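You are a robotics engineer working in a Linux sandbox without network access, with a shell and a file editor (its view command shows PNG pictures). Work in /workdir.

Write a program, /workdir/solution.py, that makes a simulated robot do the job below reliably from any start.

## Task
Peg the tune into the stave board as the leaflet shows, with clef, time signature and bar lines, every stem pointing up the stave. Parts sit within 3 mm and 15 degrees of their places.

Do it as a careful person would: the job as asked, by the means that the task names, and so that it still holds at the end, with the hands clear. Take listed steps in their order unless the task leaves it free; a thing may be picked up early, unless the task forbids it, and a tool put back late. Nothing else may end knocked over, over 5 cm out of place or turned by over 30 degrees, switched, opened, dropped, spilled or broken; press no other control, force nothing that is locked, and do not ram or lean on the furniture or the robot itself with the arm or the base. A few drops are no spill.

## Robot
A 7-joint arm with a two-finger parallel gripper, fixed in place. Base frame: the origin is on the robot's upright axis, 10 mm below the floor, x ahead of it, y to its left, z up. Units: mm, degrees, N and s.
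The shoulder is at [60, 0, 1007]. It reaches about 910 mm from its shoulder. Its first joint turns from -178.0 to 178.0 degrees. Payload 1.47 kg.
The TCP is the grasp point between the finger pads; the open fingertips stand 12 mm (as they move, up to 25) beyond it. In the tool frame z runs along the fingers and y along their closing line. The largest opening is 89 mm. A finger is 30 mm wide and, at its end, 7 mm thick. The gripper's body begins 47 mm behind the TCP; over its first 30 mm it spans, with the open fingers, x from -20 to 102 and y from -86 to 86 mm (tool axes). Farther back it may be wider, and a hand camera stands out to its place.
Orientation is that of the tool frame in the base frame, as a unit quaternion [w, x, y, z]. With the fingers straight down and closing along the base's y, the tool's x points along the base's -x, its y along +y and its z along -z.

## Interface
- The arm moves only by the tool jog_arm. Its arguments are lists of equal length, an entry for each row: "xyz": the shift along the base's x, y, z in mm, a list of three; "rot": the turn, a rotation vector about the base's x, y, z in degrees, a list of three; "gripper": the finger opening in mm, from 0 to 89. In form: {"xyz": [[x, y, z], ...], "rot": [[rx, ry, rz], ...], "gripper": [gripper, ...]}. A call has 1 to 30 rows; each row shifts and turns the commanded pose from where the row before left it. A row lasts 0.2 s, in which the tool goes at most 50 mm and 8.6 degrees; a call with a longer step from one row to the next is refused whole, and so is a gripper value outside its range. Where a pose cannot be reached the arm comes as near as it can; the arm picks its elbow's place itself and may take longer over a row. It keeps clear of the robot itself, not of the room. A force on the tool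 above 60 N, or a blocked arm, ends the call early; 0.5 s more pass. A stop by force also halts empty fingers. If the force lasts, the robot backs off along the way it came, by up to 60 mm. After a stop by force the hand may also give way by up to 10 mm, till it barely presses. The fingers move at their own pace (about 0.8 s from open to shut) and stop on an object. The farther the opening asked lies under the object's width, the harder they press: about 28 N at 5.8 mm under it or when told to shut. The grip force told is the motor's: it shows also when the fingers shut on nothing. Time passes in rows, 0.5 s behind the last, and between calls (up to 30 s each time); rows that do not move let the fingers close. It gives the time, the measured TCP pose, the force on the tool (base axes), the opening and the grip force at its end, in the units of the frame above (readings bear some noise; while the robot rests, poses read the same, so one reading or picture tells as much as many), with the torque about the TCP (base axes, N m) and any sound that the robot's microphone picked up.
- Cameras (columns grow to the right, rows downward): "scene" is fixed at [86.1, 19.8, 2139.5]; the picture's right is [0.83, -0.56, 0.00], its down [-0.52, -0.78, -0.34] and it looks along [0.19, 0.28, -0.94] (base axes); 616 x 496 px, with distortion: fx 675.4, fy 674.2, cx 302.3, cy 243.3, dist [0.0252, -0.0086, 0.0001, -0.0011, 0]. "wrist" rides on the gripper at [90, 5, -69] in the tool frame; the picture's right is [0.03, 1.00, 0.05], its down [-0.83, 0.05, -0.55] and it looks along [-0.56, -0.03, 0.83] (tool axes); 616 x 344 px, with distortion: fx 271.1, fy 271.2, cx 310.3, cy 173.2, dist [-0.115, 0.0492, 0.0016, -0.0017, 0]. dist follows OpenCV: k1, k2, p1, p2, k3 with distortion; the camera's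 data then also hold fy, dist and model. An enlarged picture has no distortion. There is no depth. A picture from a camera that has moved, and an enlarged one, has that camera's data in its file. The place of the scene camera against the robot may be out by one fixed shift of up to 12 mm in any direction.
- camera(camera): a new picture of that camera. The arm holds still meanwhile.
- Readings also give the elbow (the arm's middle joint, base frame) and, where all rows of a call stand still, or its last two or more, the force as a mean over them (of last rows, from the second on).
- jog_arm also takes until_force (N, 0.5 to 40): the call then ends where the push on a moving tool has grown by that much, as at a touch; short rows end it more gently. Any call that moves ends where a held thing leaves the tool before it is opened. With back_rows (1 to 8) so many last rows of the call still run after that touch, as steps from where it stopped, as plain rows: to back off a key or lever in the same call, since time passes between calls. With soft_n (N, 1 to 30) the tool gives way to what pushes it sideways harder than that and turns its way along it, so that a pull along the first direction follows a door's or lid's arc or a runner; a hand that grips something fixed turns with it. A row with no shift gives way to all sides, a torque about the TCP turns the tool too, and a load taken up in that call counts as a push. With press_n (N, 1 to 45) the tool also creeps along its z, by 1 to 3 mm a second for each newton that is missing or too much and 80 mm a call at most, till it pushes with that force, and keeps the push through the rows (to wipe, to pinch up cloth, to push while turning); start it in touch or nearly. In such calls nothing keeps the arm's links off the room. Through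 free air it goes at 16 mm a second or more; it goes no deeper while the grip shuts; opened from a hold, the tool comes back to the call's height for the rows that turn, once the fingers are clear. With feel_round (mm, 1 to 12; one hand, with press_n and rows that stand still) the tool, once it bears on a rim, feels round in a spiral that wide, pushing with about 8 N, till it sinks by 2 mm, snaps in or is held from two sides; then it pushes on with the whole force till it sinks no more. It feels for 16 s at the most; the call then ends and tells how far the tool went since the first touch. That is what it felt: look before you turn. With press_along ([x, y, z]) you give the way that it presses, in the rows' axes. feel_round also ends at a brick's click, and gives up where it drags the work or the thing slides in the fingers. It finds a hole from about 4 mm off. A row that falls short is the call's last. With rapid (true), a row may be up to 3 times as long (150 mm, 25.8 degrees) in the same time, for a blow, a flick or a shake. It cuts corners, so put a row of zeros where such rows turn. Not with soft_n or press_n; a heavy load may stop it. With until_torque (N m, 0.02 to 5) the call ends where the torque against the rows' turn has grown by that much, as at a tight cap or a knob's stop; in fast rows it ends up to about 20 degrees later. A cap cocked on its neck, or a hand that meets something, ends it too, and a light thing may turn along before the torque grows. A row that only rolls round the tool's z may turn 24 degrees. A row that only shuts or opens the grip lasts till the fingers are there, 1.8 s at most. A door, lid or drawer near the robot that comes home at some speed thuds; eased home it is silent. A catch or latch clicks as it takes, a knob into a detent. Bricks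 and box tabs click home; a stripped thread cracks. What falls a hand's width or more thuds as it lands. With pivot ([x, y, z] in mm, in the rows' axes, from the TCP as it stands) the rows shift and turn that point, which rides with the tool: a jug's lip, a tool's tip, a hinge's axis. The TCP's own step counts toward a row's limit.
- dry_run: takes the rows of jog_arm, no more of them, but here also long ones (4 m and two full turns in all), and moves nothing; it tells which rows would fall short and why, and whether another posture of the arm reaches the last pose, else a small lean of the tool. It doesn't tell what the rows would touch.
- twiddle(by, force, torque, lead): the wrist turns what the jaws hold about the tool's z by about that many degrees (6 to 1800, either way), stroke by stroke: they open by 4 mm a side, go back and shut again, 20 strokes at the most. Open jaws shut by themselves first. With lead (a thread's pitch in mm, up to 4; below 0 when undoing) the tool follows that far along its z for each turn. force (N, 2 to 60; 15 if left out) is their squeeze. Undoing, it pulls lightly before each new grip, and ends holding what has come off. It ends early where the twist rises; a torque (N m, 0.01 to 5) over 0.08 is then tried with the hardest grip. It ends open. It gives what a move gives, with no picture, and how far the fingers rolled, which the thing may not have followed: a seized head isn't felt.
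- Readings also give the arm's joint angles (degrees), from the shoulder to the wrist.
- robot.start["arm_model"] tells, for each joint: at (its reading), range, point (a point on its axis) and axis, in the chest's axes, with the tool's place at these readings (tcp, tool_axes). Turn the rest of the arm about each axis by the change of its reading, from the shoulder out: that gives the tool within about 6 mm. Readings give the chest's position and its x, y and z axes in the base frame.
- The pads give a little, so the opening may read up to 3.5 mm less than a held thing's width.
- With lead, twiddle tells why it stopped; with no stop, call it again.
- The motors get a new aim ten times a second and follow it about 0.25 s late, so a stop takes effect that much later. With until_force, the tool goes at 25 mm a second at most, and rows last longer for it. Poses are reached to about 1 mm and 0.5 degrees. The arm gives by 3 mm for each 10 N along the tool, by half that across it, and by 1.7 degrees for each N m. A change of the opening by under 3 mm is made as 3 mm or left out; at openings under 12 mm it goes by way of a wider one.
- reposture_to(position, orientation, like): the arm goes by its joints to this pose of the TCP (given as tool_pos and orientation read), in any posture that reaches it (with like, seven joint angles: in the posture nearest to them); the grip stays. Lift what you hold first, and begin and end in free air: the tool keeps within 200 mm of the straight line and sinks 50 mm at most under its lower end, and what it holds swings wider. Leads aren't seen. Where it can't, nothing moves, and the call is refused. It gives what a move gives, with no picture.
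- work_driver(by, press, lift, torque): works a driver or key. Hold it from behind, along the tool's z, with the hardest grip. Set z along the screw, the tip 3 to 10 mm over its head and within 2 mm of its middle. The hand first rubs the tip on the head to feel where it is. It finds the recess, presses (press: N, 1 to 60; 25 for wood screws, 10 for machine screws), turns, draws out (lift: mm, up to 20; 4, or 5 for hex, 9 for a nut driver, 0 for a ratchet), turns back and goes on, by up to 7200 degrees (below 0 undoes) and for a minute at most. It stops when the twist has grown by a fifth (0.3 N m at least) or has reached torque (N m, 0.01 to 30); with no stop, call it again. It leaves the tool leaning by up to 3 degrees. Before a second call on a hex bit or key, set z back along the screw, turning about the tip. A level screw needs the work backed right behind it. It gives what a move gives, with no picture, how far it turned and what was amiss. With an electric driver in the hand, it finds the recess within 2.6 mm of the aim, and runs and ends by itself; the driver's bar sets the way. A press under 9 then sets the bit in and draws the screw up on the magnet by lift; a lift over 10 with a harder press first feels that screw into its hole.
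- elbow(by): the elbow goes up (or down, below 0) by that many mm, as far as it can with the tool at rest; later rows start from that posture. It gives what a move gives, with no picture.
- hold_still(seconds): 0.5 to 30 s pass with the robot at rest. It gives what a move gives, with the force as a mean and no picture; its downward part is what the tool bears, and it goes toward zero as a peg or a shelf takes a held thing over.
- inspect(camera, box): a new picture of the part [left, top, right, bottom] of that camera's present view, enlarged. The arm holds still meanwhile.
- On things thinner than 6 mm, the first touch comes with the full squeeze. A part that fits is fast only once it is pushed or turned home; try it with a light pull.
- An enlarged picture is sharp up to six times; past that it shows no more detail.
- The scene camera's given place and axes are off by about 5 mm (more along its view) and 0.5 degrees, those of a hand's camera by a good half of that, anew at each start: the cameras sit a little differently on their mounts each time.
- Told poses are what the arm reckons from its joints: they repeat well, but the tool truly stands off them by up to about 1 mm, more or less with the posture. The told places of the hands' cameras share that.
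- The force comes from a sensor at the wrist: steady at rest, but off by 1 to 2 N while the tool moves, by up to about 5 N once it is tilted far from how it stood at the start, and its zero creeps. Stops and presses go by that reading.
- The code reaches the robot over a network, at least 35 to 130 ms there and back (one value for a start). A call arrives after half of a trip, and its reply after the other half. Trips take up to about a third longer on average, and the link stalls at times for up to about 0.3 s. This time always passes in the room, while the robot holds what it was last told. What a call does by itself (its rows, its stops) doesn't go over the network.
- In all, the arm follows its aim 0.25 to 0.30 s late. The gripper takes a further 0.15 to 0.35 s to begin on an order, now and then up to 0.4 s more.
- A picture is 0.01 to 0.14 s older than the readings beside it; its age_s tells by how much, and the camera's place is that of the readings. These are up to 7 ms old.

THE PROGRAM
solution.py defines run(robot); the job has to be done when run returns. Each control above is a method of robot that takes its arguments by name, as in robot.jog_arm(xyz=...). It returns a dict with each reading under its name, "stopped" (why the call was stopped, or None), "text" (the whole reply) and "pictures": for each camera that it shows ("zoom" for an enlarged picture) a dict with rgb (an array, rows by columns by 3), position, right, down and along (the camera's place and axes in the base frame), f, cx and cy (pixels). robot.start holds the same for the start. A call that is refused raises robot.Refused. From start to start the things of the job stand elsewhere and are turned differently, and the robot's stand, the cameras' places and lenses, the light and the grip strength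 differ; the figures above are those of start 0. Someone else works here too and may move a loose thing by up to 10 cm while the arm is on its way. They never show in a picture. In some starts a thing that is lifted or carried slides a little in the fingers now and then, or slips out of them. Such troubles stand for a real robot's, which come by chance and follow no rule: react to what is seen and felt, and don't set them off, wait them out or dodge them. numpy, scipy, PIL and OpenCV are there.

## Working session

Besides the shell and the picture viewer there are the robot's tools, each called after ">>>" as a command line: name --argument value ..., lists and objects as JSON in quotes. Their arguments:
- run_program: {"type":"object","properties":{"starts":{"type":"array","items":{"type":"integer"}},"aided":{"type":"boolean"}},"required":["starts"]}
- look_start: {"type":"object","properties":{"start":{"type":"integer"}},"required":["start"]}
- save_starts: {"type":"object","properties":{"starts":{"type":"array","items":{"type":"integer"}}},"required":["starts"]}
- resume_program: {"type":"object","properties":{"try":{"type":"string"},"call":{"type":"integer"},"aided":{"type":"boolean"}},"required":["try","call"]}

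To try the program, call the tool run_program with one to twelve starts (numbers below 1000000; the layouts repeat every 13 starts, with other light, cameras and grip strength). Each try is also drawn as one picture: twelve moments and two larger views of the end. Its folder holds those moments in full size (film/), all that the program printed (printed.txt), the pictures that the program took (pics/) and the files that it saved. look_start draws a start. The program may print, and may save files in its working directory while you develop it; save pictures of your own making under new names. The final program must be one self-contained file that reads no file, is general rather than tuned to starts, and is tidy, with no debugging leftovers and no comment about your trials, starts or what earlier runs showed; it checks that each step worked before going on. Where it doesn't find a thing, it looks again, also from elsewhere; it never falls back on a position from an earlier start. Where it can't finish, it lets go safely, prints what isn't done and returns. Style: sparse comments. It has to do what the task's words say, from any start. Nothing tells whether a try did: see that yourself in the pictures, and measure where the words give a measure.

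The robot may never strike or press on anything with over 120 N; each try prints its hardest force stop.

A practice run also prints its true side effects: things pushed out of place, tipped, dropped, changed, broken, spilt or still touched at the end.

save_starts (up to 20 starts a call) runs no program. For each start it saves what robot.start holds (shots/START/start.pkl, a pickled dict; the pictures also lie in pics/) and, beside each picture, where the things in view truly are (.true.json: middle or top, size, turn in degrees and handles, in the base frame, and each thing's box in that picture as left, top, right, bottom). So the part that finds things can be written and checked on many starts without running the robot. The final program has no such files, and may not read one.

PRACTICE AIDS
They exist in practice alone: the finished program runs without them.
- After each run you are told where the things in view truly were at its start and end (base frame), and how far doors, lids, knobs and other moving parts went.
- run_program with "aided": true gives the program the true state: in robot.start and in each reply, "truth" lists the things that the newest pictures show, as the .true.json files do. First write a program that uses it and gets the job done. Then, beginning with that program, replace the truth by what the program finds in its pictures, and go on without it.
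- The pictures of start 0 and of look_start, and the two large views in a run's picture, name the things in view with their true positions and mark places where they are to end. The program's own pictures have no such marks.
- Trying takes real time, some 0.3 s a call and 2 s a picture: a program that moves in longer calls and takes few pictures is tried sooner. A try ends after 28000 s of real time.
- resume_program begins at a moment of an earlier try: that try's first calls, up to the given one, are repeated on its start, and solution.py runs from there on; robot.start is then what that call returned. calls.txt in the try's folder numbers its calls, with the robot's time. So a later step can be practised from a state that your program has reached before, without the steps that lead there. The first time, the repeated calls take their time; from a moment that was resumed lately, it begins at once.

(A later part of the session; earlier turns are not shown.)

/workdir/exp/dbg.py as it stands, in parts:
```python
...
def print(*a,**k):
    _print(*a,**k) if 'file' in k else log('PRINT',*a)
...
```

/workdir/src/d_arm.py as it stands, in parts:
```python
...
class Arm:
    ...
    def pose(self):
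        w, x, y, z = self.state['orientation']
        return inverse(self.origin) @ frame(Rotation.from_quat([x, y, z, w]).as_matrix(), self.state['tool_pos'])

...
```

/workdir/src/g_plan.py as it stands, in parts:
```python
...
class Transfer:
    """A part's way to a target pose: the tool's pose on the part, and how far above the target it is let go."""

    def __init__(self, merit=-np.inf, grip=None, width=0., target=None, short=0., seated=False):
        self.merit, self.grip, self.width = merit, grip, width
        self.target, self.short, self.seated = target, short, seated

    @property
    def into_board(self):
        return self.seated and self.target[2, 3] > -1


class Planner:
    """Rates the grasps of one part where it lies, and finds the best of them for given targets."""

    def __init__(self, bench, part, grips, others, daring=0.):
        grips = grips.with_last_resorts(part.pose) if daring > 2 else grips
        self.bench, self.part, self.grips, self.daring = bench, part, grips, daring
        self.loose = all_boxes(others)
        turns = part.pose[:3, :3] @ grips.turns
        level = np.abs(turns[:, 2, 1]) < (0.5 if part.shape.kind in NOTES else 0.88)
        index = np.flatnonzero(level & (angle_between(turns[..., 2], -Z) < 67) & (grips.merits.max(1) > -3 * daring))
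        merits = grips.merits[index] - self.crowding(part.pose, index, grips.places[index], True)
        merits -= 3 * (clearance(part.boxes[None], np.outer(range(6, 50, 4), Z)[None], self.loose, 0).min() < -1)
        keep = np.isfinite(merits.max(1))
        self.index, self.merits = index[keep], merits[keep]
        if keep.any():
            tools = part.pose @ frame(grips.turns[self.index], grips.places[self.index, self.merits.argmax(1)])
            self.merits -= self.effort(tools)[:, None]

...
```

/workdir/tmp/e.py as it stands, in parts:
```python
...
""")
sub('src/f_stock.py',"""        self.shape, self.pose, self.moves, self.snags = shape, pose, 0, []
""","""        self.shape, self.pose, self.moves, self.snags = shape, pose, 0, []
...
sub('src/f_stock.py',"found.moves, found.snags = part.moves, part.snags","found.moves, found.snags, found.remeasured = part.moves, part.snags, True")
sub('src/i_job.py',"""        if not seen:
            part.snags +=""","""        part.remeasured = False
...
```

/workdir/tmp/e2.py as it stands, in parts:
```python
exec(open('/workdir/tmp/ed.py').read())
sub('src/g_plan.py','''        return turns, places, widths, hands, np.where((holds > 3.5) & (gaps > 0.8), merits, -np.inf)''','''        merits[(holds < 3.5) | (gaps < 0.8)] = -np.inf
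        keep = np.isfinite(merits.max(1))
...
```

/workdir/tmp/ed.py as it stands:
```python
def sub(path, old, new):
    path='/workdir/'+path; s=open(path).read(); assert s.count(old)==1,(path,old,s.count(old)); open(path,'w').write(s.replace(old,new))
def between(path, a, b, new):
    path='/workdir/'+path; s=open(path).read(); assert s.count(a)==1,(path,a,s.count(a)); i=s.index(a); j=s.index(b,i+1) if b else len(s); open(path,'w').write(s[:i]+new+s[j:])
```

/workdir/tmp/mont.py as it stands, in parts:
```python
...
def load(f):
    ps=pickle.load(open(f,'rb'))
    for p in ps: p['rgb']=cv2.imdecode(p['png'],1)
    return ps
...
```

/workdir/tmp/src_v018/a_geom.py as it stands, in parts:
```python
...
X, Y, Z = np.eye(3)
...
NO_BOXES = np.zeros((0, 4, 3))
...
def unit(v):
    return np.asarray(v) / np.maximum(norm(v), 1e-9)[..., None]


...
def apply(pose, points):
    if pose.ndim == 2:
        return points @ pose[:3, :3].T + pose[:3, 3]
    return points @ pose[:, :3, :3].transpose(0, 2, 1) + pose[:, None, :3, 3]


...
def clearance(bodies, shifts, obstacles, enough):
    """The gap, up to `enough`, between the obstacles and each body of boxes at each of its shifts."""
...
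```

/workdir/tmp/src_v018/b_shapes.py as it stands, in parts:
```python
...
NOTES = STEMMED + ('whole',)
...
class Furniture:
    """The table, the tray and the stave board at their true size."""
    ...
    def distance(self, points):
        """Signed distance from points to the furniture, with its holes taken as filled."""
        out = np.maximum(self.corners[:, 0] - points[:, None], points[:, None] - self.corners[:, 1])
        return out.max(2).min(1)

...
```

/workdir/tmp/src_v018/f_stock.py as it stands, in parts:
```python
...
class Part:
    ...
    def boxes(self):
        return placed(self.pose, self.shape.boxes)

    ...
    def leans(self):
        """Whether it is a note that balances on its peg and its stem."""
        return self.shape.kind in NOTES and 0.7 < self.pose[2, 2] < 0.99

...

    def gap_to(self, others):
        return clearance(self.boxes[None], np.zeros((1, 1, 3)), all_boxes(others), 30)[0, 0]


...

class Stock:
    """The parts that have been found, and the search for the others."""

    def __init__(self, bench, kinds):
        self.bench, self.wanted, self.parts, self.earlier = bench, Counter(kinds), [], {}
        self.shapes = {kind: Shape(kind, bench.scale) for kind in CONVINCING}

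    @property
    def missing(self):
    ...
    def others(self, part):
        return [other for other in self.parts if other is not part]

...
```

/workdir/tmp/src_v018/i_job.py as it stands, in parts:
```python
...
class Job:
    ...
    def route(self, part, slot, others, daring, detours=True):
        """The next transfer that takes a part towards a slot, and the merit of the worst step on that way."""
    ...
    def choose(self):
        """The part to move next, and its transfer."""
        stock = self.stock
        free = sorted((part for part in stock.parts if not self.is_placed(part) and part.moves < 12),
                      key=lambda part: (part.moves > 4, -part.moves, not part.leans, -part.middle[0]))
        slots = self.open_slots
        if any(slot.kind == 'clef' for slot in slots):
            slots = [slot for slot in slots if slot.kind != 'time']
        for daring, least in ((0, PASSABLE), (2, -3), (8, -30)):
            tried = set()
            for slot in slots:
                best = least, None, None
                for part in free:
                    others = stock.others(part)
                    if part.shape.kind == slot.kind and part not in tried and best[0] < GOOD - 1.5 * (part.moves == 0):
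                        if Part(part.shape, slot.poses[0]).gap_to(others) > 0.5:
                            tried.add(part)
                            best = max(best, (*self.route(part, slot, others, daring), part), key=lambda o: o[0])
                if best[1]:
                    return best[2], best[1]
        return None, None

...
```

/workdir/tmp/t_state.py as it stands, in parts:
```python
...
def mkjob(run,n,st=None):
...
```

>>> run_program --starts '[69,65,66,67,68,71,77]'

```text
start 69: the simulator could not run this start; take another

start 65: the program ran to its end; ended at 1264 s after 708 calls; force stops 0; side effects: none; picture: runs/019_start65/film.png
truly, at the start (base frame, mm): quarter note middle [118.0, 586.0, 753.0], turned -37.0 degrees; quarter note middle [-10.0, 677.0, 739.0], turned -1.0 degrees; quarter note middle [285.0, 373.0, 747.0], turned 2.0 degrees; quarter note middle [148.0, 492.0, 747.0], turned 24.0 degrees; half note middle [548.0, 295.0, 747.0], turned 132.0 degrees; half note middle [225.0, 429.0, 736.0], turned 89.0 degrees; quarter note middle [245.0, 565.0, 752.0], turned -165.0 degrees; quarter note middle [292.0, 523.0, 748.0], turned -101.0 degrees; quarter note middle [706.0, 199.0, 739.0], turned -109.0 degrees; quarter note middle [651.0, 150.0, 739.0], turned -108.0 degrees; whole note middle [53.0, 555.0, 742.0], turned -101.0 degrees; treble clef middle [658.0, 322.0, 752.0], turned -42.0 degrees; time signature middle [135.0, 791.0, 741.0], turned -28.0 degrees; bar line middle [201.0, 728.0, 753.0], turned 138.0 degrees; bar line middle [227.0, 704.0, 753.0], turned 139.0 degrees; bar line middle [697.0, 287.0, 753.0], turned 138.0 degrees
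truly, at the end (base frame, mm): quarter note middle [344.0, 621.0, 761.0], turned -42.0 degrees; quarter note middle [321.0, 642.0, 761.0], turned -42.0 degrees; quarter note middle [494.0, 488.0, 761.0], turned -42.0 degrees; quarter note middle [367.0, 601.0, 761.0], turned -41.0 degrees; half note middle [459.0, 531.0, 761.0], turned -41.0 degrees; half note middle [443.0, 558.0, 761.0], turned -43.0 degrees; quarter note middle [396.0, 587.0, 761.0], turned -42.0 degrees; quarter note middle [569.0, 433.0, 761.0], turned -42.0 degrees; quarter note middle [546.0, 454.0, 761.0], turned -42.0 degrees; quarter note middle [529.0, 482.0, 761.0], turned -42.0 degrees; whole note middle [590.0, 376.0, 761.0], turned -42.0 degrees; treble clef middle [278.0, 692.0, 760.0], turned -42.0 degrees; time signature middle [301.0, 671.0, 760.0], turned -42.0 degrees; bar line middle [417.0, 569.0, 761.0], turned 138.0 degrees; bar line middle [480.0, 513.0, 761.0], turned 138.0 degrees; bar line middle [589.0, 416.0, 761.0], turned 138.0 degrees

start 66: the program ran to its end; ended at 2490 s after 1223 calls; force stops 0; side effects: stv note7 on the floor; picture: runs/019_start66/film.png
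truly, at the start (base frame, mm): quarter note middle [219.0, 678.0, 740.0], turned -155.0 degrees; quarter note middle [255.0, 238.0, 736.0], turned -3.0 degrees; quarter note middle [44.0, 489.0, 740.0], turned 2.0 degrees; quarter note middle [473.0, 218.0, 740.0], turned -61.0 degrees; half note middle [449.0, 14.0, 732.0], turned 28.0 degrees; half note middle [144.0, 417.0, 745.0], turned -41.0 degrees; quarter note middle [325.0, 207.0, 745.0], turned 10.0 degrees; quarter note middle [384.0, 130.0, 744.0], turned -7.0 degrees; quarter note middle [394.0, 84.0, 732.0], turned -55.0 degrees; quarter note middle [548.0, -29.0, 740.0], turned 100.0 degrees; whole note middle [140.0, 655.0, 735.0], turned 122.0 degrees; treble clef middle [625.0, 153.0, 745.0], turned 130.0 degrees; time signature middle [160.0, 550.0, 743.0], turned -160.0 degrees; bar line middle [226.0, 604.0, 746.0], turned 131.0 degrees; bar line middle [249.0, 577.0, 746.0], turned 131.0 degrees; bar line middle [659.0, 114.0, 746.0], turned 131.0 degrees
truly, at the end (base frame, mm): quarter note middle [353.0, 480.0, 753.0], turned -48.0 degrees; quarter note middle [400.0, 441.0, 753.0], turned -50.0 degrees; quarter note middle [373.0, 458.0, 753.0], turned -49.0 degrees; quarter note middle [518.0, 323.0, 753.0], turned -49.0 degrees; half note middle [455.0, 379.0, 753.0], turned -48.0 degrees; half note middle [443.0, 408.0, 753.0], turned -48.0 degrees; quarter note middle [484.0, 333.0, 753.0], turned -48.0 degrees; quarter note middle [532.0, 294.0, 753.0], turned -50.0 degrees; quarter note middle [551.0, 272.0, 753.0], turned -48.0 degrees; whole note middle [566.0, 213.0, 753.0], turned 131.0 degrees; treble clef middle [296.0, 557.0, 752.0], turned -49.0 degrees; time signature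 middle [317.0, 535.0, 752.0], turned -48.0 degrees; bar line middle [418.0, 421.0, 753.0], turned 132.0 degrees; bar line middle [473.0, 359.0, 753.0], turned 132.0 degrees; bar line middle [569.0, 252.0, 753.0], turned 132.0 degrees; stave tune work board middle [395.0, 342.0, 733.0], turned -49.0 degrees

start 67: the program ran to its end; ended at 1320 s after 715 calls; force stops 0; side effects: none; picture: runs/019_start67/film.png
truly, at the start (base frame, mm): quarter note middle [233.0, 603.0, 738.0], turned -47.0 degrees; quarter note middle [402.0, 185.0, 738.0], turned -71.0 degrees; quarter note middle [119.0, 503.0, 742.0], turned -160.0 degrees; quarter note middle [452.0, 36.0, 729.0], turned -26.0 degrees; half note middle [831.0, 90.0, 730.0], turned 125.0 degrees; half note middle [180.0, 422.0, 738.0], turned -7.0 degrees; quarter note middle [344.0, 416.0, 743.0], turned 153.0 degrees; quarter note middle [763.0, -1.0, 729.0], turned -162.0 degrees; quarter note middle [533.0, 159.0, 743.0], turned 108.0 degrees; quarter note middle [589.0, -25.0, 743.0], turned 4.0 degrees; whole note middle [122.0, 546.0, 742.0], turned -121.0 degrees; treble clef middle [702.0, 117.0, 743.0], turned 128.0 degrees; time signature middle [380.0, 670.0, 741.0], turned -77.0 degrees; bar line middle [316.0, 609.0, 744.0], turned 128.0 degrees; bar line middle [339.0, 580.0, 744.0], turned 128.0 degrees; bar line middle [736.0, 74.0, 744.0], turned -16.0 degrees
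truly, at the end (base frame, mm): quarter note middle [441.0, 473.0, 752.0], turned -52.0 degrees; quarter note middle [487.0, 430.0, 752.0], turned -52.0 degrees; quarter note middle [421.0, 498.0, 752.0], turned -53.0 degrees; quarter note middle [601.0, 299.0, 752.0], turned -52.0 degrees; half note middle [540.0, 361.0, 752.0], turned -52.0 degrees; half note middle [529.0, 392.0, 752.0], turned -53.0 degrees; quarter note middle [460.0, 449.0, 752.0], turned -52.0 degrees; quarter note middle [632.0, 243.0, 752.0], turned -52.0 degrees; quarter note middle [566.0, 312.0, 752.0], turned -50.0 degrees; quarter note middle [612.0, 268.0, 752.0], turned -51.0 degrees; whole note middle [642.0, 181.0, 752.0], turned 127.0 degrees; treble clef middle [388.0, 557.0, 751.0], turned -52.0 degrees; time signature middle [408.0, 533.0, 751.0], turned -53.0 degrees; bar line middle [504.0, 408.0, 752.0], turned 128.0 degrees; bar line middle [557.0, 340.0, 752.0], turned 128.0 degrees; bar line middle [648.0, 221.0, 752.0], turned -52.0 degrees

start 68: the program ran to its end; ended at 1432 s after 750 calls; force stops 0; side effects: none; picture: runs/019_start68/film.png
truly, at the start (base frame, mm): quarter note middle [322.0, 389.0, 742.0], turned 23.0 degrees; quarter note middle [469.0, 463.0, 736.0], turned -36.0 degrees; quarter note middle [329.0, 47.0, 737.0], turned 18.0 degrees; quarter note middle [324.0, 176.0, 737.0], turned 15.0 degrees; half note middle [610.0, -290.0, 745.0], turned 123.0 degrees; half note middle [359.0, 415.0, 741.0], turned -126.0 degrees; quarter note middle [303.0, -36.0, 730.0], turned 113.0 degrees; quarter note middle [301.0, -142.0, 736.0], turned 68.0 degrees; quarter note middle [472.0, -154.0, 745.0], turned -96.0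 degrees; quarter note middle [549.0, -357.0, 736.0], turned -5.0 degrees; whole note middle [457.0, 372.0, 748.0], turned 154.0 degrees; treble clef middle [440.0, -332.0, 743.0], turned 171.0 degrees; time signature middle [617.0, 399.0, 746.0], turned 88.0 degrees; bar line middle [532.0, 334.0, 750.0], turned 91.0 degrees; bar line middle [533.0, 300.0, 750.0], turned 91.0 degrees; bar line middle [555.0, -317.0, 750.0], turned -42.0 degrees
truly, at the end (base frame, mm): quarter note middle [567.0, -123.0, 758.0], turned -90.0 degrees; quarter note middle [551.0, 162.0, 758.0], turned -89.0 degrees; quarter note middle [561.0, 103.0, 758.0], turned -89.0 degrees; quarter note middle [552.0, 132.0, 758.0], turned -88.0 degrees; half note middle [563.0, 19.0, 758.0], turned -90.0 degrees; half note middle [572.0, 50.0, 758.0], turned -90.0 degrees; quarter note middle [550.0, 192.0, 758.0], turned -90.0 degrees; quarter note middle [555.0, -32.0, 758.0], turned -88.0 degrees; quarter note middle [575.0, -63.0, 758.0], turned -90.0 degrees; quarter note middle [566.0, -92.0, 758.0], turned -90.0 degrees; whole note middle [539.0, -175.0, 758.0], turned 92.0 degrees; treble clef middle [558.0, 256.0, 757.0], turned -88.0 degrees; time signature middle [558.0, 226.0, 757.0], turned -89.0 degrees; bar line middle [562.0, 76.0, 758.0], turned 91.0 degrees; bar line middle [564.0, -6.0, 758.0], turned 91.0 degrees; bar line middle [567.0, -149.0, 758.0], turned -89.0 degrees

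start 71: the program ran to its end; ended at 1312 s after 699 calls; force stops 0; side effects: none; picture: runs/019_start71/film.png
truly, at the start (base frame, mm): quarter note middle [478.0, 377.0, 730.0], turned -25.0 degrees; quarter note middle [304.0, 40.0, 722.0], turned -3.0 degrees; quarter note middle [347.0, 229.0, 730.0], turned -101.0 degrees; quarter note middle [312.0, -34.0, 724.0], turned -82.0 degrees; half note middle [401.0, -230.0, 735.0], turned 108.0 degrees; half note middle [456.0, 444.0, 721.0], turned -78.0 degrees; quarter note middle [261.0, -298.0, 725.0], turned -21.0 degrees; quarter note middle [296.0, -132.0, 724.0], turned -12.0 degrees; quarter note middle [432.0, -134.0, 723.0], turned -89.0 degrees; quarter note middle [357.0, -338.0, 735.0], turned -10.0 degrees; whole note middle [457.0, 209.0, 733.0], turned -45.0 degrees; treble clef middle [497.0, -306.0, 734.0], turned 84.0 degrees; time signature middle [361.0, 403.0, 723.0], turned -53.0 degrees; bar line middle [561.0, 318.0, 735.0], turned 84.0 degrees; bar line middle [557.0, 282.0, 735.0], turned -96.0 degrees; bar line middle [486.0, -374.0, 735.0], turned -123.0 degrees
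truly, at the end (base frame, mm): quarter note middle [556.0, 135.0, 743.0], turned -98.0 degrees; quarter note middle [560.0, 72.0, 743.0], turned -95.0 degrees; quarter note middle [553.0, 104.0, 743.0], turned -96.0 degrees; quarter note middle [536.0, -69.0, 743.0], turned -95.0 degrees; half note middle [551.0, -15.0, 743.0], turned -96.0 degrees; half note middle [564.0, 15.0, 743.0], turned -96.0 degrees; quarter note middle [540.0, -134.0, 743.0], turned -96.0 degrees; quarter note middle [553.0, -104.0, 743.0], turned -100.0 degrees; quarter note middle [559.0, 166.0, 743.0], turned -95.0 degrees; quarter note middle [536.0, -165.0, 743.0], turned -96.0 degrees; whole note middle [501.0, -217.0, 743.0], turned -96.0 degrees; treble clef middle [576.0, 233.0, 742.0], turned -96.0 degrees; time signature middle [573.0, 201.0, 742.0], turned -96.0 degrees; bar line middle [557.0, 44.0, 743.0], turned 84.0 degrees; bar line middle [548.0, -43.0, 743.0], turned -96.0 degrees; bar line middle [533.0, -192.0, 743.0], turned -96.0 degrees

start 77: the program ran to its end; ended at 1406 s after 721 calls; force stops 0; side effects: none; picture: runs/019_start77/film.png
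truly, at the start (base frame, mm): quarter note middle [298.0, 703.0, 736.0], turned -136.0 degrees; quarter note middle [110.0, 501.0, 742.0], turned -65.0 degrees; quarter note middle [283.0, 451.0, 741.0], turned 102.0 degrees; quarter note middle [347.0, 328.0, 742.0], turned -44.0 degrees; half note middle [516.0, 264.0, 736.0], turned -51.0 degrees; half note middle [175.0, 768.0, 727.0], turned -17.0 degrees; quarter note middle [374.0, 218.0, 736.0], turned -39.0 degrees; quarter note middle [246.0, 353.0, 741.0], turned -5.0 degrees; quarter note middle [672.0, 38.0, 727.0], turned -161.0 degrees; quarter note middle [787.0, 212.0, 732.0], turned -166.0 degrees; whole note middle [302.0, 294.0, 740.0], turned -83.0 degrees; treble clef middle [669.0, 222.0, 741.0], turned 136.0 degrees; time signature middle [69.0, 554.0, 740.0], turned -152.0 degrees; bar line middle [236.0, 650.0, 740.0], turned 134.0 degrees; bar line middle [246.0, 631.0, 742.0], turned 136.0 degrees; bar line middle [708.0, 184.0, 742.0], turned 106.0 degrees
truly, at the end (base frame, mm): quarter note middle [361.0, 540.0, 750.0], turned -44.0 degrees; quarter note middle [338.0, 562.0, 750.0], turned -45.0 degrees; quarter note middle [384.0, 518.0, 750.0], turned -47.0 degrees; quarter note middle [509.0, 398.0, 750.0], turned -45.0 degrees; half note middle [476.0, 443.0, 750.0], turned -45.0 degrees; half note middle [460.0, 472.0, 750.0], turned -45.0 degrees; quarter note middle [544.0, 390.0, 750.0], turned -44.0 degrees; quarter note middle [413.0, 503.0, 750.0], turned -43.0 degrees; quarter note middle [561.0, 361.0, 750.0], turned -45.0 degrees; quarter note middle [583.0, 339.0, 750.0], turned -44.0 degrees; whole note middle [602.0, 280.0, 750.0], turned -43.0 degrees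; treble clef middle [297.0, 616.0, 749.0], turned -44.0 degrees; time signature middle [319.0, 594.0, 749.0], turned -44.0 degrees; bar line middle [433.0, 484.0, 750.0], turned 136.0 degrees; bar line middle [495.0, 424.0, 750.0], turned 136.0 degrees; bar line middle [603.0, 320.0, 750.0], turned 136.0 degrees
```

```bash
cd /workdir && grep -v -E "^  (see|low)|-> None" runs/019_start66/log.txt | cut -c1-190 | head -90
```

```text
fine [444.5  384.97 750.09] -48.5 0.9478 [-0.83 -0.88 -1.91] [ 0.    0.08  0.03  0.11 -0.03 -0.09 -0.01] 51.4
tune q3 q3 q3 q4 h5 h4 q3 q5 q4 q4 w3
 exam #69 [-308  -19   -4] ba+0.23 -> ba(-308,-19,-1) t0 y0 u-128 4s
 exam #75 [-273  -19   -4] ba+0.21 -> ba(-273,-19,-0) t0 y-180 u117 4s
 exam #81 [294 -19  -4] cl+0.20 -> cl(293,-19,-1) t1 y178 u179 4s
 exam #87 [346 -19  -4] ba+0.22 -> ba(345,-19,-0) t1 y-0 u1 4s
 exam #94 [  72 -216  -12] qu+0.10 -> qu(71,-218,-2) t4 y59 u53 4s
   #97 repo 198.2  [-352.46 -100.01  167.71] F [ 0.4 -0.6 -0.2] gap 88.8 0.1 [80, 40, 2, 66, 2, 89, 68]  
 exam #104 [-318 -116  -12] ti+0.17 -> ti(-312,-105,-3) t0 y-111 u55 3s
 exam #110 [164 -90 -12] qu+0.14 -> qu(164,-89,-11) t91 y74 u-179 3s
 exam #116 [-372    6  -12] qu+0.06 -> qu(-371,6,-11) t90 y-20 u-180 3s
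 exam #124 [ 260 -236  -12] ha+0.08 -> ha(262,-238,-18) t97 y-119 u-178 2s
 exam #130 [ 364 -190  -12] qu+0.14 -> qu(360,-190,-11) t90 y-123 u180 2s
 exam #136 [-336 -218  -12] qu+0.11 -> qu(-334,-214,-11) t91 y140 u-180 3s
 exam #143 [-406  -50  -12] wh+0.10 -> wh(-403,-50,-11) t1 y172 u-6 3s
 exam #150 [ 210 -234  -12] qu+0.13 -> qu(212,-236,-19) t91 y80 u-180 2s
 exam #156 [ 166 -226  -12] qu+0.19 -> qu(163,-229,-2) t3 y41 u49 2s
 exam #162 [-222 -226  -12] ha+0.16 -> ha(-221,-223,-2) t3 y7 u88 2s
 exam #168 [ -22 -248  -12] qu+0.10 -> qu(-24,-256,-20) t90 y-44 u164 2s
searched () {} missing {} t 357.0
searched () {'thorough': True} missing {} t 357.0
CHOOSE #168 t357 open16 wh(-403,-50,-11) t1 y172 u-6 mv0 SEAT m10.3 w18.0 phi-159 0>0 sh0.0 x208,-23 1s
   #181 jog_ 387.3 {'until_force': 5} [208.36 -23.28  37.41] F [ 0.1 -0.6 -0.1] gap 18.0 22.2 [38, 30, -16, 110, 12, 42, -46]  stopped in row 6: touch
  press 4  0.2
  press 9  8.4
CHOOSE #187 t395 open15 ba(345,-19,-0) t1 y-0 u1 mv0 SEAT m10.4 w4.7 phi0 0>0 sh0.0 x181,4 0s
   #200 jog_ 414.6 {'until_force': 5} [181.9    4.62  36.51] F [ 0.1 -1.2  0.1] gap 4.8 26.3 [43, 33, -18, 104, 14, 45, -25]  stopped in row 7: touch
  press 4  0.3
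  press 9  8.3
CHOOSE #206 t423 open14 qu(360,-190,-11) t90 y-123 u180 mv0 LAY m9.2 w14.4 phi90 0>0 sh0.0 x321,-180 1s
CHOOSE #222 t454 open14 qu(330,-180,1) t91 y0 u180 mv1 SEAT m5.9 w14.4 phi-90 -36>54 sh0.0 x154,-14 0s
CHOOSE #240 t488 open13 qu(212,-236,-19) t91 y80 u-180 mv0 LAY m5.7 w14.0 phi-80 -9>9 sh0.0 x321,-180 1s
   #248 jog_ 508.8  [318.5  -99.64  62.41] F [ 0.3 -0.8 -0.4] gap 13.9 23.2 [55, 29, -50, 120, 45, 40, 24] ['heard: thud'] 
CHOOSE #255 t519 open13 qu(329,-180,1) t89 y-0 u180 mv1 SEAT m6.2 w14.4 phi-90 -34>54 sh0.0 x124,-14 0s
CHOOSE #272 t548 open12 qu(164,-89,-11) t91 y74 u-179 mv0 LAY m9.5 w14.0 phi-80 -9>9 sh0.0 x321,-180 1s
CHOOSE #287 t576 open12 qu(329,-180,1) t90 y-1 u180 mv1 SEAT m6.2 w14.4 phi-90 -34>54 sh0.0 x94,-4 0s
CHOOSE #305 t605 open11 qu(163,-229,-2) t3 y41 u49 mv0 SEAT m9.7 w13.8 phi-70 -2>-4 sh0.0 x63,-23 1s
  TROUBLE take #308 the part has moved
PRINT Another go at a quarter note: the part has moved.
 board #320 [0.39 0.51] 0.11 tray [ 0. -0.] -0.00
searched () {} missing {'quarter': 1} t 847.7
CHOOSE #414 t848 open11 qu(71,-218,-2) t4 y59 u53 mv0 SEAT m9.7 w13.8 phi-70 -2>-4 sh0.0 x64,-23 1s
   #426 jog_ 878.4 {'until_force': 5} [ 58.55 -24.9   38.21] F [ 0.3 -0.9 -0.8] gap 14.4 23.3 [6, 30, 33, 114, -16, 44, 77]  stopped in row 6: touch
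  press 4  8.2
CHOOSE #431 t884 open10 ba(-273,-19,-0) t0 y-180 u117 mv0 SEAT m10.4 w4.7 phi180 0>0 sh0.0 x37,5 0s
CHOOSE #447 t909 open9 ha(262,-238,-18) t97 y-119 u-178 mv0 LAY m5.4 w15.0 phi80 12>-11 sh0.0 x321,-180 1s
CHOOSE #465 t942 open9 ha(329,-180,2) t91 y0 u-180 mv1 SEAT m6.2 w14.0 phi-80 -32>59 sh0.0 x11,-13 0s
   #477 jog_ 969.0 {'until_force': 5} [ -3.04 -15.33  38.91] F [ 0.7  0.3 -0.3] gap 14.4 22.3 [81, 42, -18, 104, -50, 67, 139]  stopped in row 6: touch
  press 4  0.0
  press 9  0.2
   #480 jog_ 977.4 {'press_n': 8, 'press_along': [0, 0, -1], 'feel_round': 2.5} [ -2.55 -17.63  30.31] F [0.4 0.2 0.5] gap 14.4 22.3 [82, 42, -18, 106, -52, 64, 142] ['the tool went since th
  press 8 {'feel_round': 2.5} 8.4
 board #490 [ 0.8  -0.03] 0.08 tray [ 0. -0.] -0.00
   #500 repo 1013.1  [ 98.53 -99.72 178.91] F [ 0.2 -1.7 -0.2] gap 88.8 0.1 [18, 6, 1, 118, 31, 71, -65]  
 exam #507 [ 12 -15   8] wh-0.03 ha+0.03 ha+0.08 ha+0.08 -> ha(12,-15,7) t1 y1 u-120 12s
CHOOSE #507 t1021 open8 ha(-221,-223,-2) t3 y7 u88 mv0 SEAT m9.8 w13.8 phi110 -3>0 sh0.0 x-18,-4 1s
   #519 jog_ 1049.2 {'until_force': 5} [-26.17  -6.77  37.91] F [-0.  -1.1 -0.2] gap 13.9 23.4 [21, 31, 29, 111, -22, 43, -89]  stopped in row 6: touch
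  press 4  0.1
  press 9  8.7
CHOOSE #525 t1057 open7 ba(-308,-19,-1) t0 y0 u-128 mv0 SEAT m9.6 w4.7 phi0 -5>-4 sh0.0 x-45,4 0s
   #537 jog_ 1077.7 {'until_force': 5} [-44.97  21.04  39.81] F [ 0.6 -2.1 -0.1] gap 4.8 26.2 [41, 35, 10, 99, -8, 51, 13]  stopped in row 6: touch
  press 4  0.8
  press 4  -0.0
  press 9  0.5
   #541 jog_ 1086.8 {'press_n': 8, 'press_along': [0, 0, -1], 'feel_round': 2.5} [-45.41  19.03  32.31] F [ 0.5 -0.8 -0.4] gap 4.8 25.7 [40, 34, 10, 102, -8, 46, 13] ['the tool went since th
  press 8 {'feel_round': 2.5} 6.2
CHOOSE #544 t1090 open6 qu(-24,-256,-20) t90 y-44 u164 mv0 LAY m4.0 w15.0 phi80 5>9 sh0.0 x-321,-141 1s
CHOOSE #560 t1120 open6 qu(-329,-142,1) t91 y-180 u180 mv1 SEAT m5.9 w14.4 phi-90 -36>55 sh0.0 x-71,-14 0s
   #574 jog_ 1149.9 {'until_force': 5} [-84.02 -14.25  39.01] F [ 1.2  0.1 -0.1] gap 14.4 22.4 [79, 50, -10, 84, -39, 82, 138]  stopped in row 6: touch
  press 4  4.1
CHOOSE #578 t1155 open5 qu(-334,-214,-11) t91 y140 u-180 mv0 LAY m5.3 w14.4 phi-90 -10>-9 sh0.0 x-321,-141 1s
CHOOSE #594 t1185 open5 qu(-328,-143,1) t90 y179 u180 mv1 SEAT m6.2 w14.4 phi-90 -34>55 sh0.0 x-102,-23 0s
   #608 jog_ 1210.5 {'until_force': 5} [-112.63  -23.53   40.01] F [ 1.2  0.5 -0.2] gap 14.4 27.9 [86, 52, -15, 82, -33, 82, 136]  stopped in row 6: touch
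  press 4  0.1
  press 9  -0.0
   #611 jog_ 1219.3 {'press_n': 8, 'press_along': [0, 0, -1], 'feel_round': 2.5} [-114.91  -24.45   30.81] F [ 2.   1.  -0.3] gap 14.4 28.2 [86, 52, -15, 82, -33, 81, 139] ['the tool went si
  press 8 {'feel_round': 2.5} 9.1
CHOOSE #614 t1222 open4 qu(-371,6,-11) t90 y-20 u-180 mv0 LAY m5.4 w14.4 phi-90 -15>-14 sh0.0 x-321,-141 1s
CHOOSE #631 t1254 open4 qu(-328,-142,2) t89 y180 u180 mv1 SEAT m6.2 w14.4 phi-90 -34>55 sh0.0 x-132,-23 0s
   #644 jog_ 1278.7 {'until_force': 5} [-142.62  -23.19   39.81] F [ 1.   0.5 -0.8] gap 14.4 28.1 [84, 55, -11, 75, -34, 87, 137]  stopped in row 6: touch
  press 4  0.0
  press 9  0.0
   #647 jog_ 1287.2 {'press_n': 8, 'press_along': [0, 0, -1], 'feel_round': 2.5} [-142.98  -25.41   30.41] F [0.6 0.4 0.1] gap 14.4 27.8 [85, 54, -11, 78, -35, 84, 139] ['the tool went since
  press 8 {'feel_round': 2.5} 9.4
 board #660 [ 1.15 -0.61] 0.26 tray [ 0. -0.] -0.00
 exam #666 [-132  -27    8] qu+0.11 -> qu(-132,-25,7) t1 y0 u-17 3s
CHOOSE #666 t1315 open3 cl(293,-19,-1) t1 y178 u179 mv0 SEAT m9.3 w30.7 phi180 0>0 sh0.0 x-226,3 0s
 exam #688 [-227    3    6] cl+0.13 -> cl(-227,2,6) t0 y-0 u171 3s
CHOOSE #688 t1358 open2 ti(-312,-105,-3) t0 y-111 u55 mv0 SEAT m9.6 w75.8 phi90 0>0 sh0.0 x-196,3 0s
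   #700 jog_ 1383.5 {'until_force': 5} [-190.09    4.34   30.81] F [ 1.1 -1.  -0.7] gap 76.0 21.7 [62, 36, 2, 98, -1, 46, -67]  stopped in row 6: touch
```

View /workdir/runs/019_start66/film.png

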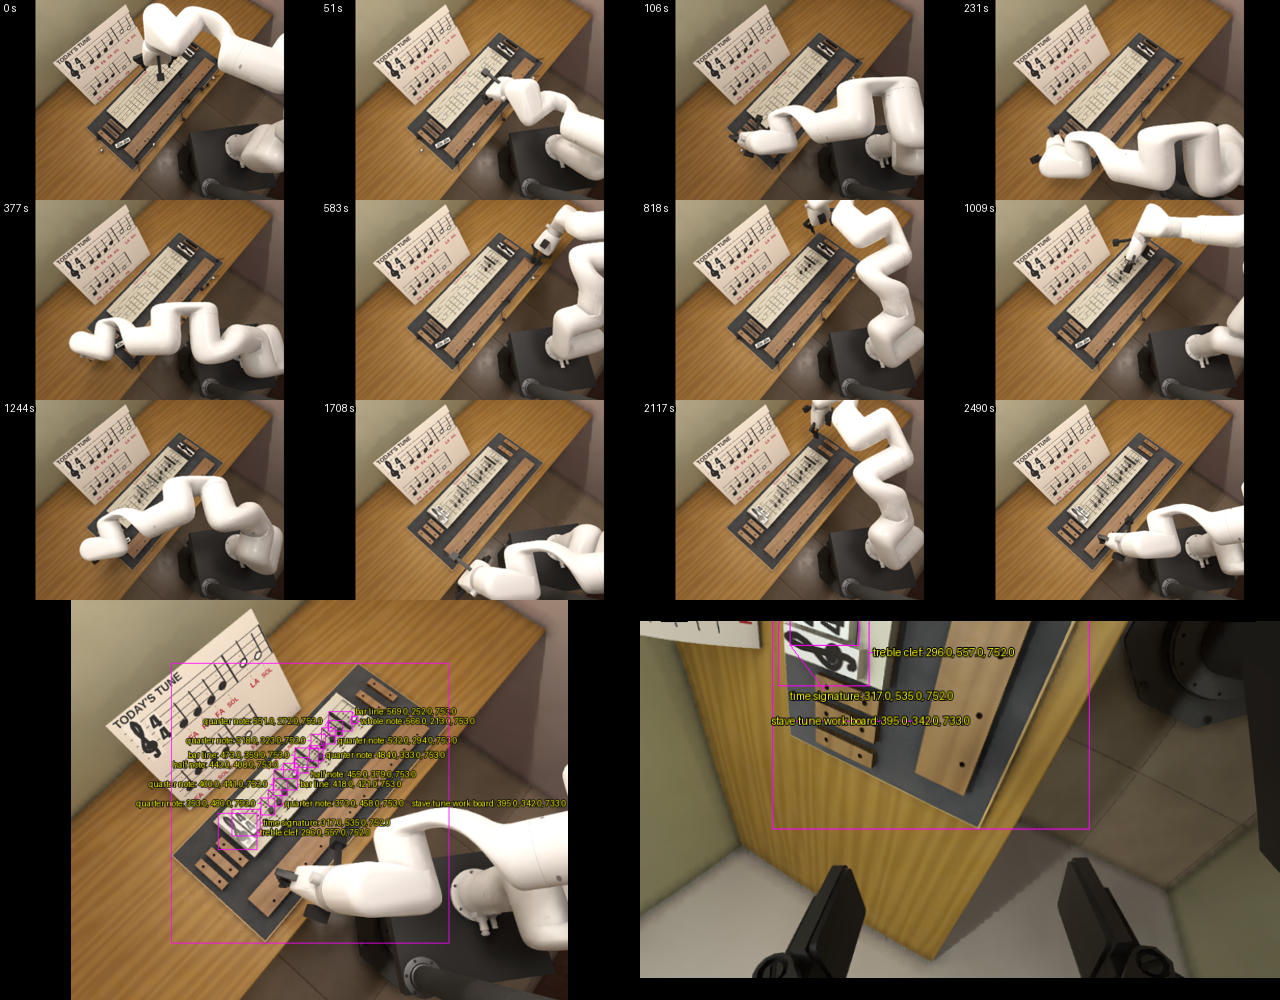

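```bash
cd /workdir && cat tmp/show.py tmp/c2.py; python3 tmp/c2.py 019_start66 241-249 | cut -c1-250; python3 tmp/show.py 019_start66:150,152,154,156,243,308
```

```text
exec(open('/workdir/tmp/dev.py').read())
ims=[]; cache={}
for a in sys.argv[1:]:
    run,ns=a.split(':')
    ps=cache.setdefault(run,None) or pickle.load(open(f'runs/{run}/pics.pkl','rb'))
    for n in map(int,ns.split(',')):
        i=max(k for k,p in enumerate(ps) if p['n']<=n); p=ps[i]; p['rgb']=cv2.imdecode(p['png'],1)
        fit=next((q['fit'] for q in ps[i:i+3] if 'fit' in q),None)
        v=mkview(p); im=draw(v,[(Shape(fit[0],p['scale']),fit[1])] if fit else [])
        cv2.putText(im,str(p['n']),(5,20),0,.7,(0,255,255),2); ims.append(im)
    del ps
mont(ims,'tmp/m1.png',3,scale=.8 if len(ims)>3 else 1)
import pickle,sys,numpy as np
np.set_printoptions(suppress=True,precision=1,linewidth=200)
run=sys.argv[1]; C=pickle.load(open(f'runs/{run}/calls.pkl','rb')); W=pickle.load(open(f'runs/{run}/extra.pkl','rb'))['world']
import re,json
for a in sys.argv[2:]:
  lo,hi=map(int,a.split('-'))
  for n,name,kw,text in C:
    if lo<=n<=hi:
        d=dict(l.split(': ',1) for l in text.split('\n') if ': ' in l)
        p=(np.array(json.loads(d['tool_pos']))-W[:3,3])@W[:3,:3]
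        xyz=np.array(kw.get('xyz',[[0,0,0]]))@W[:3,:3]; r=np.array(kw.get('rot',[[0,0,0]]))@W[:3,:3]
        print(n,d['time_s'],'rows',len(xyz),'sum',xyz.sum(0),'max %.0f'%np.linalg.norm(xyz,axis=1).max(),'rot',r.sum(0),'->',p,'gap',d['finger_gap'],d['finger_force'],[l[:60] for l in text.split('\n') if l.startswith(('stopped','heard'))])
  print()
241 493.3 rows 19 sum [ 101.  -233.9   38.5] max 18 rot [-28.2  63.8  70.1] -> [ 218.5 -247.6   86.3] gap 21.6 0.1 []
242 496.0 rows 6 sum [  0.7   0.3 -52.2] max 9 rot [-0.3 -0.1 -0.1] -> [ 219.7 -247.7   33.8] gap 21.6 0.0 []
244 498.0 rows 6 sum [ -4.9   0.8 -26.4] max 5 rot [ 0.3  0.3 -0. ] -> [ 214.9 -246.5    7.5] gap 21.6 0.0 []
245 499.2 rows 3 sum [-0.7  0.1 -3. ] max 2 rot [-0.1 -0.3  0.3] -> [ 214.  -246.5    4.3] gap 21.6 0.1 []
246 501.1 rows 3 sum [0. 0. 0.] max 0 rot [0. 0. 0.] -> [ 214.1 -246.5    4.3] gap 13.9 23.0 []
247 502.7 rows 5 sum [ 0.   0.  16.9] max 3 rot [0. 0. 0.] -> [ 213.8 -246.5   20.7] gap 13.9 23.3 []
248 508.8 rows 27 sum [105.  147.   41.5] max 22 rot [  2.4  -1.5 -79.8] -> [318.5 -99.6  62.4] gap 13.9 23.2 ['heard: thud']
249 511.6 rows 11 sum [ -0.2 -83.7 -21.8] max 12 rot [0.3 0.1 0.1] -> [ 317.6 -183.    40.5] gap 13.9 23.0 []
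```

View /workdir/tmp/m1.png

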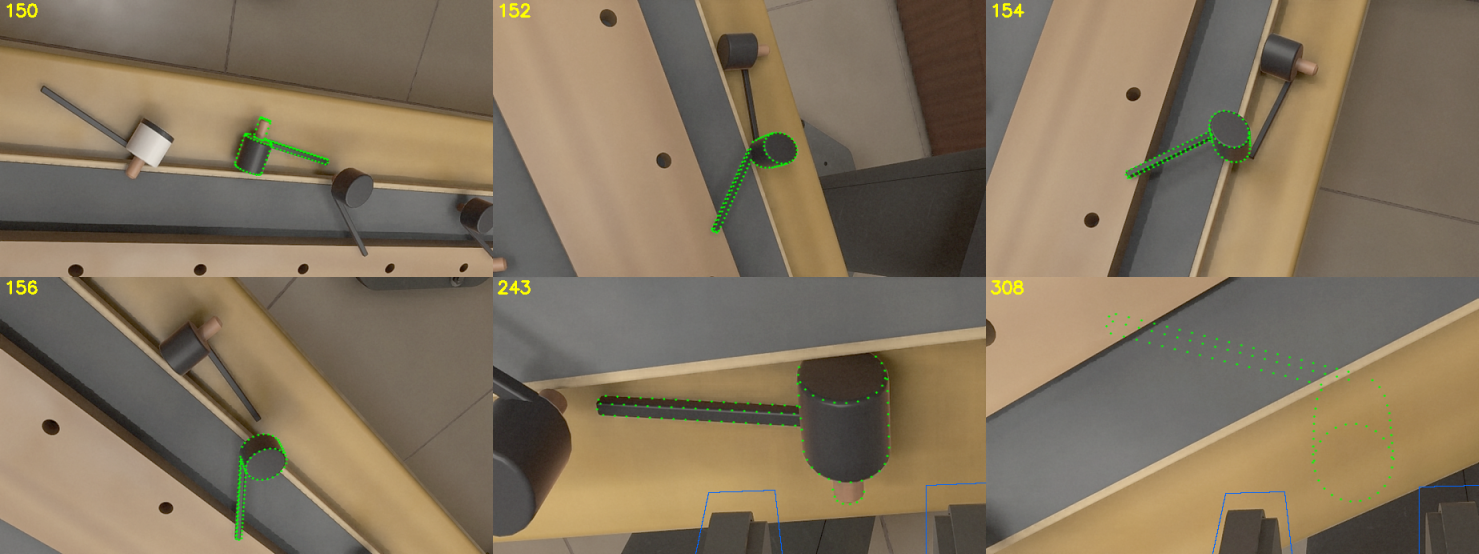

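```bash
cd /workdir && awk '/^CHOOSE/{p=($0~/SEAT/)} p' runs/019_start66/log.txt | grep -E "CHOOSE|see|low|press [0-9]" | cut -c1-110 | head -120 | awk '/^CHOOSE/{printf "\n%s %s %s %s|",$2,$(NF-3),$(NF-2),$NF; next} {gsub(/ +/," "); gsub(/gap.*/,""); printf "%s", $0}'; for s in 65 67 68 71 77; do echo; echo $s $(grep -c "press 4" runs/019_start$s/log.txt) $(grep -c "press 9" runs/019_start$s/log.txt) $(grep -c "press 8" runs/019_start$s/log.txt); grep -E "PRINT|fine|END|heard" runs/019_start$s/log.txt | cut -c1-170; done
```

```text
#168 0>0 sh0.0 1s| see #171 0.83 [-0.3 0.5 0.8] [ 0 -1 -1]  seeH #179 0.81 [ 0.4 0.1 -0.1] [ 0 -1 0]  press 4 0.2 press 9 8.4 low h0.9 F [-0.4 -2.6 4.8] see #187 0.84 [-0.1 0.4 0.8] [0 0 0] 
#187 0>0 sh0.0 0s| see #190 0.86 [-0.1 0. 0.2] [0 0 0]  seeH #197 0.85 [ 0. 0.2 -0.1] [1 0 0]  press 4 0.3 press 9 8.3 low h-0.0 F [-0. -0.4 4.1] see #206 0.89 [ 0.1 0.6 -0.1] [0 0 0] 
#222 -36>54 sh0.0 0s| see #225 0.88 [0.3 0.3 0. ] [-1 -1 0]  seeH #233 0.83 [-0.1 0.4 0.1] [1 1 0]  low h0.6 F [0.5 1.7 0.5] see #240 0.78 [-0.3 0.2 0.2] [ 0 -1 0] 
#255 -34>54 sh0.0 0s| see #258 0.87 [0.4 0.3 0.5] [0 1 0]  seeH #267 0.79 [0. 0.1 0.4] [1 2 0]  low h-0.2 F [0.3 0.8 0.5] see #272 0.82 [0.2 0. 0.4] [ 0 -1 -2] 
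#287 -34>54 sh0.0 0s| see #290 0.86 [0.5 0.3 0.1] [0 0 0]  seeH #298 0.84 [ 0.1 -0. 0.3] [0 2 0]  low h0.2 F [0.4 0.4 0.7] see #305 0.81 [-0. 0.1 0.4] [ 0 -1 -1] 
#305 -2>-4 sh0.0 1s| see #308 0.05 [0. 0. 0.] [0 0 0] 
#414 -2>-4 sh0.0 1s| see #417 0.88 [0.5 0.5 0. ] [0 1 0]  seeH #424 0.84 [ 0.2 -0.2 0.2] [1 0 0]  press 4 8.2 low h0.3 F [ 0.4 -1.2 0.1] see #431 0.87 [-0.2 -0.1 0.1] [0 0 0] 
#431 0>0 sh0.0 0s| see #435 0.88 [-0.3 0. 0.1] [0 0 0]  seeH #442 0.84 [-0. -0.4 -0.2] [1 0 0]  low h0.3 F [ 0.1 -0.6 -0.1] see #447 0.88 [-0.7 -0. 0.2] [ 0 -1 0] 
#465 -32>59 sh0.0 0s| see #468 0.87 [ 1. 0.2 -0.6] [ 0 -1 0]  seeH #475 0.81 [0.4 0.2 0.6] [ 0 1 -1]  press 4 0.0 press 9 0.2 press 8 {'feel_round': 2.5} 8.4 low h0.7 F [ 0.7 0.2 -0.2] see #484 0.85 [ 0. -1.2 0.3] [0 0 0] 
#507 -3>0 sh0.0 1s| see #510 0.84 [ 0.2 -0.2 0.9] [0 0 0]  seeH #517 0.85 [ 0.3 -0.2 0.4] [0 0 0]  press 4 0.1 press 9 8.7 low h0.9 F [ 0.5 -1.6 1.7] see #525 0.83 [-0.1 -0.4 0.8] [0 0 0] 
#525 -5>-4 sh0.0 0s| see #528 0.87 [-0.2 -0.3 0.4] [-1 0 0]  seeH #535 0.83 [-0. -0.2 0.1] [0 1 1]  press 4 0.8 press 4 -0.0 press 9 0.5 press 8 {'feel_round': 2.5} 6.2 low h2.1 F [ 0.5 -0.8 -0.4] see #544 0.91 [-0.4 -0.1 0.3] [0 0 0] 
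#560 -36>55 sh0.0 0s| see #563 0.86 [-0.1 -0.4 0.8] [ 0 1 -1]  seeH #572 0.82 [0.5 0.1 0.4] [0 1 0]  press 4 4.1 low h4.7 F [-0.1 2.9 -0.4] see #578 0.80 [-0.5 -0.4 0.1] [ 0 -1 -2] 
#594 -34>55 sh0.0 0s| see #597 0.87 [-0.4 0. 0.3] [1 0 0]  seeH #606 0.77 [0.5 0.1 0.8] [1 2 0]  press 4 0.1 press 9 -0.0 press 8 {'feel_round': 2.5} 9.1 low h-0.2 F [ 2. 1. -0.3] see #614 0.80 [-0.7 -0.5 0.1] [ 0 -2 -1] 
#631 -34>55 sh0.0 0s| see #634 0.86 [-0.3 -0.1 0.2] [ 0 -1 0]  seeH #642 0.79 [0.5 0.1 0.9] [1 2 0]  press 4 0.0 press 9 0.0 press 8 {'feel_round': 2.5} 9.4 low h-0.3 F [0.6 0.4 0.1] see #650 0.80 [ 0.1 -1.6 0.2] [ 0 -1 0] 
#666 0>0 sh0.0 0s| see #669 0.90 [ 0. 0. -0.1] [0 1 0]  seeH #676 0.81 [ 0.1 -0.4 0.1] [0 0 0]  low h0.0 F [ 0.8 -0.4 -0.6] see #682 0.79 [ 0.2 -0.3 -0.6] [ 0 0 -1] 
#688 0>0 sh0.0 0s| see #691 0.94 [-0.1 0.3 0.3] [0 0 0]  seeH #698 0.78 [-0.1 0.2 0.3] [ 0 -1 0]  press 4 8.3 low h0.1 F [ 1.1 -1.5 0.9] see #705 0.69 [-0.1 -0.2 0.1] [0 0 1] 
65 4 3 3
fine [449.04 533.44 757.3 ] -41.8 0.9628 [ 4.11  0.69 -1.92] [ 0.    0.11  0.07  0.05 -0.12  0.1   0.01] 50.8
PRINT Another go at a half note: the part has moved.
PRINT The tune is pegged in.
END calls 708 pics 200 t 1263.5 cpu 142 real 1138 rss 423

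67 10 7 5
fine [529.8  368.52 748.83] -51.9 0.9852 [ 4.31  2.68 -1.08] [-0.   -0.01  0.01 -0.03  0.04  0.01  0.  ] 53.2
PRINT Another go at a quarter note: the part has left the fingers.
PRINT The tune is pegged in.
END calls 715 pics 206 t 1319.6 cpu 122 real 1200 rss 446

68 6 3 2
fine [557.88  30.45 754.44] -88.7 0.9364 [0.49 0.39 2.12] [-0.    0.1   0.03 -0.06 -0.01  0.02  0.02] 50.4
PRINT Another go at a quarter note: the part has moved.
PRINT The tune is pegged in.
END calls 750 pics 209 t 1432.2 cpu 150 real 1261 rss 441

71 2 1 1
fine [547.93  -3.82 740.59] -95.8 0.9877 [ 3.41  1.68 -1.14] [ 0.   -0.01 -0.01 -0.02 -0.04 -0.02  0.03] 53.6
PRINT Another go at a quarter note: the part has moved.
PRINT The tune is pegged in.
END calls 699 pics 211 t 1312.1 cpu 146 real 1167 rss 472

77 2 1 1
fine [463.84 447.07 746.76] -44.1 0.9845 [ 4.4  -1.42 -1.72] [-0.   -0.05 -0.03  0.11 -0.05 -0.01  0.01] 56.1
PRINT Another go at a quarter note: the part has moved.
PRINT The tune is pegged in.
END calls 721 pics 230 t 1406.2 cpu 153 real 1178 rss 487
```

```bash
cd /workdir && cat > tmp/e1.py <<'EOF'
exec(open('/workdir/tmp/ed.py').read())
between('src/f_stock.py',"    @property\n    def leans(self):","    @property\n    def overturned",'''    @property
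    def balances(self):
        """Whether it is a note that stands on its peg outside any hole, so that a touch would topple it."""
        peg = apply(self.pose, -0.6 * self.shape.peg_length * Z[None])
        return self.shape.kind in NOTES and self.pose[2, 2] > 0.4 and Furniture(self.shape.scale).distance(peg)[0] > -2

''')
between('src/f_stock.py',"    def gap_to(self, others):","class Stock:",'''    def gap_to(self, others, lifts=(0,)):
        return clearance(self.boxes[None], np.outer(lifts, Z)[None], all_boxes(others), 3).min()


def all_boxes(parts):
    """The boxes to keep out of, with a wider berth round notes that balance."""
    return np.concatenate([part.boxes + part.balances * unit(part.boxes) * np.c_[[0, 3, 3, 3]] for part in parts]
                          + [NO_BOXES])


''')
sub('src/g_plan.py',"""        merits -= 3 * (clearance(part.boxes[None], np.outer(range(6, 50, 4), Z)[None], self.loose, 0).min() < -1)
""","")
sub('src/i_job.py',"not part.leans","not part.balances")
sub('src/i_job.py',"""                            best = max(best, (*self.route(part, slot, others, daring), part), key=lambda o: o[0])
""","""                            merit, transfer = self.route(part, slot, others, daring)
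                            merit -= min(6 - 2 * part.gap_to(others, range(3, 50, 2)), 12)
                            best = max(best, (merit, transfer, part), key=lambda option: option[0])
""")
EOF
python3 tmp/e1.py; sh mk.sh; cat > tmp/t_ord.py <<'EOF'
exec(open('/workdir/tmp/t_state.py').read().split("if __name")[0])
for run in sys.argv[1:]:
    E=pickle.load(open(f'runs/{run}/extra.pkl','rb')); j=mkjob(run,E['states'][0][0]); out=[]
    for i in range(45):
        p,t=j.choose()
        if not p: break
        out.append('%s%d%s%s%s%.0f'%(p.shape.kind[0],p.moves,'*' if p.balances else '','(g%.1f)'%p.gap_to(j.stock.others(p),range(3,50,2)) if p.gap_to(j.stock.others(p),range(3,50,2))<3 else '','B' if t.into_board else 'S' if t.seated else 'L',t.merit)); p.pose=t.target; p.moves+=1
    print(run,len(j.open_slots),len(out),' '.join(out),flush=True)
EOF
nproc; for s in 65 66 67; do python3 tmp/t_ord.py 019_start$s & done; wait; for s in 68 71 77; do python3 tmp/t_ord.py 019_start$s & done; wait
```

```text
lint ok
2
019_start66 0 23 w0*B10 b0B10 q0*B10 q0*B10 q0L9 q1B6 q0L9 q1B6 b0B10 h0*B10 h0L5 h1B6 b0B10 q0L9 q1B6 q0L4 q1B6 q0L5 q1B6 q0L5 q1B6 c0B9 t0B10
019_start67 0 23 w0*B10 b0B10 q0*B10 q0*B10 q0*B9 q0L10 q1B7 b0B10 h0L6 h1B7 h0L9 h1B6 b0B10 q0L9 q1B7 q0L9 q1B7 q0L9 q1B6 q0L8 q1B6 c0B9 t0B8
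019_start65 0 28 w0*B10 b0B10 q0*B10 q0*B10 q0*B10 q0L10 q1B7 b0B10 h0L9 h1B6 b0B10 q0L10 q1B5 q0L5 q1S6 q2B10 q0L4 q1S6 q2B10 q0L10 q1S6 q2B10 c0B10 t0S9 t1B8 h0L-2 h1L1 h2B4
019_start77 0 21 w0*B10 b0B10 q0*B9 q0*B10 q0*B10 q0*B10 b0B9 h0L10 h1B7 h0L7 h1B7 b0B10 q0L10 q1B7 q0L10 q1B7 q0B10 q0L4 q1B7 c0B9 t0B10
019_start71 0 23 w0*B10 b0B10 q0*B10 q0*B10 q0*B9 q0L10 q1B6 b0B10 h0*B10 h0L9 h1B6 b0B10 q0L8 q1B6 q0L9 q1B6 q0L5 q1B6 c0B9 t0B10 q0L-1 q1S4 q2B10
019_start68 0 27 w0*B10 b0B10 q0*B10 q0L9 q1B6 q0L10 q1B6 q0L9 q1B6 b0B10 h0L4 h1B6 h0L9 h1B6 b0B10 q0L9 q1B6 q0L9 q1B6 q0L10 q1B6 c0B10 t0L10 t1B5 q0L0 q1S3 q2B9
```

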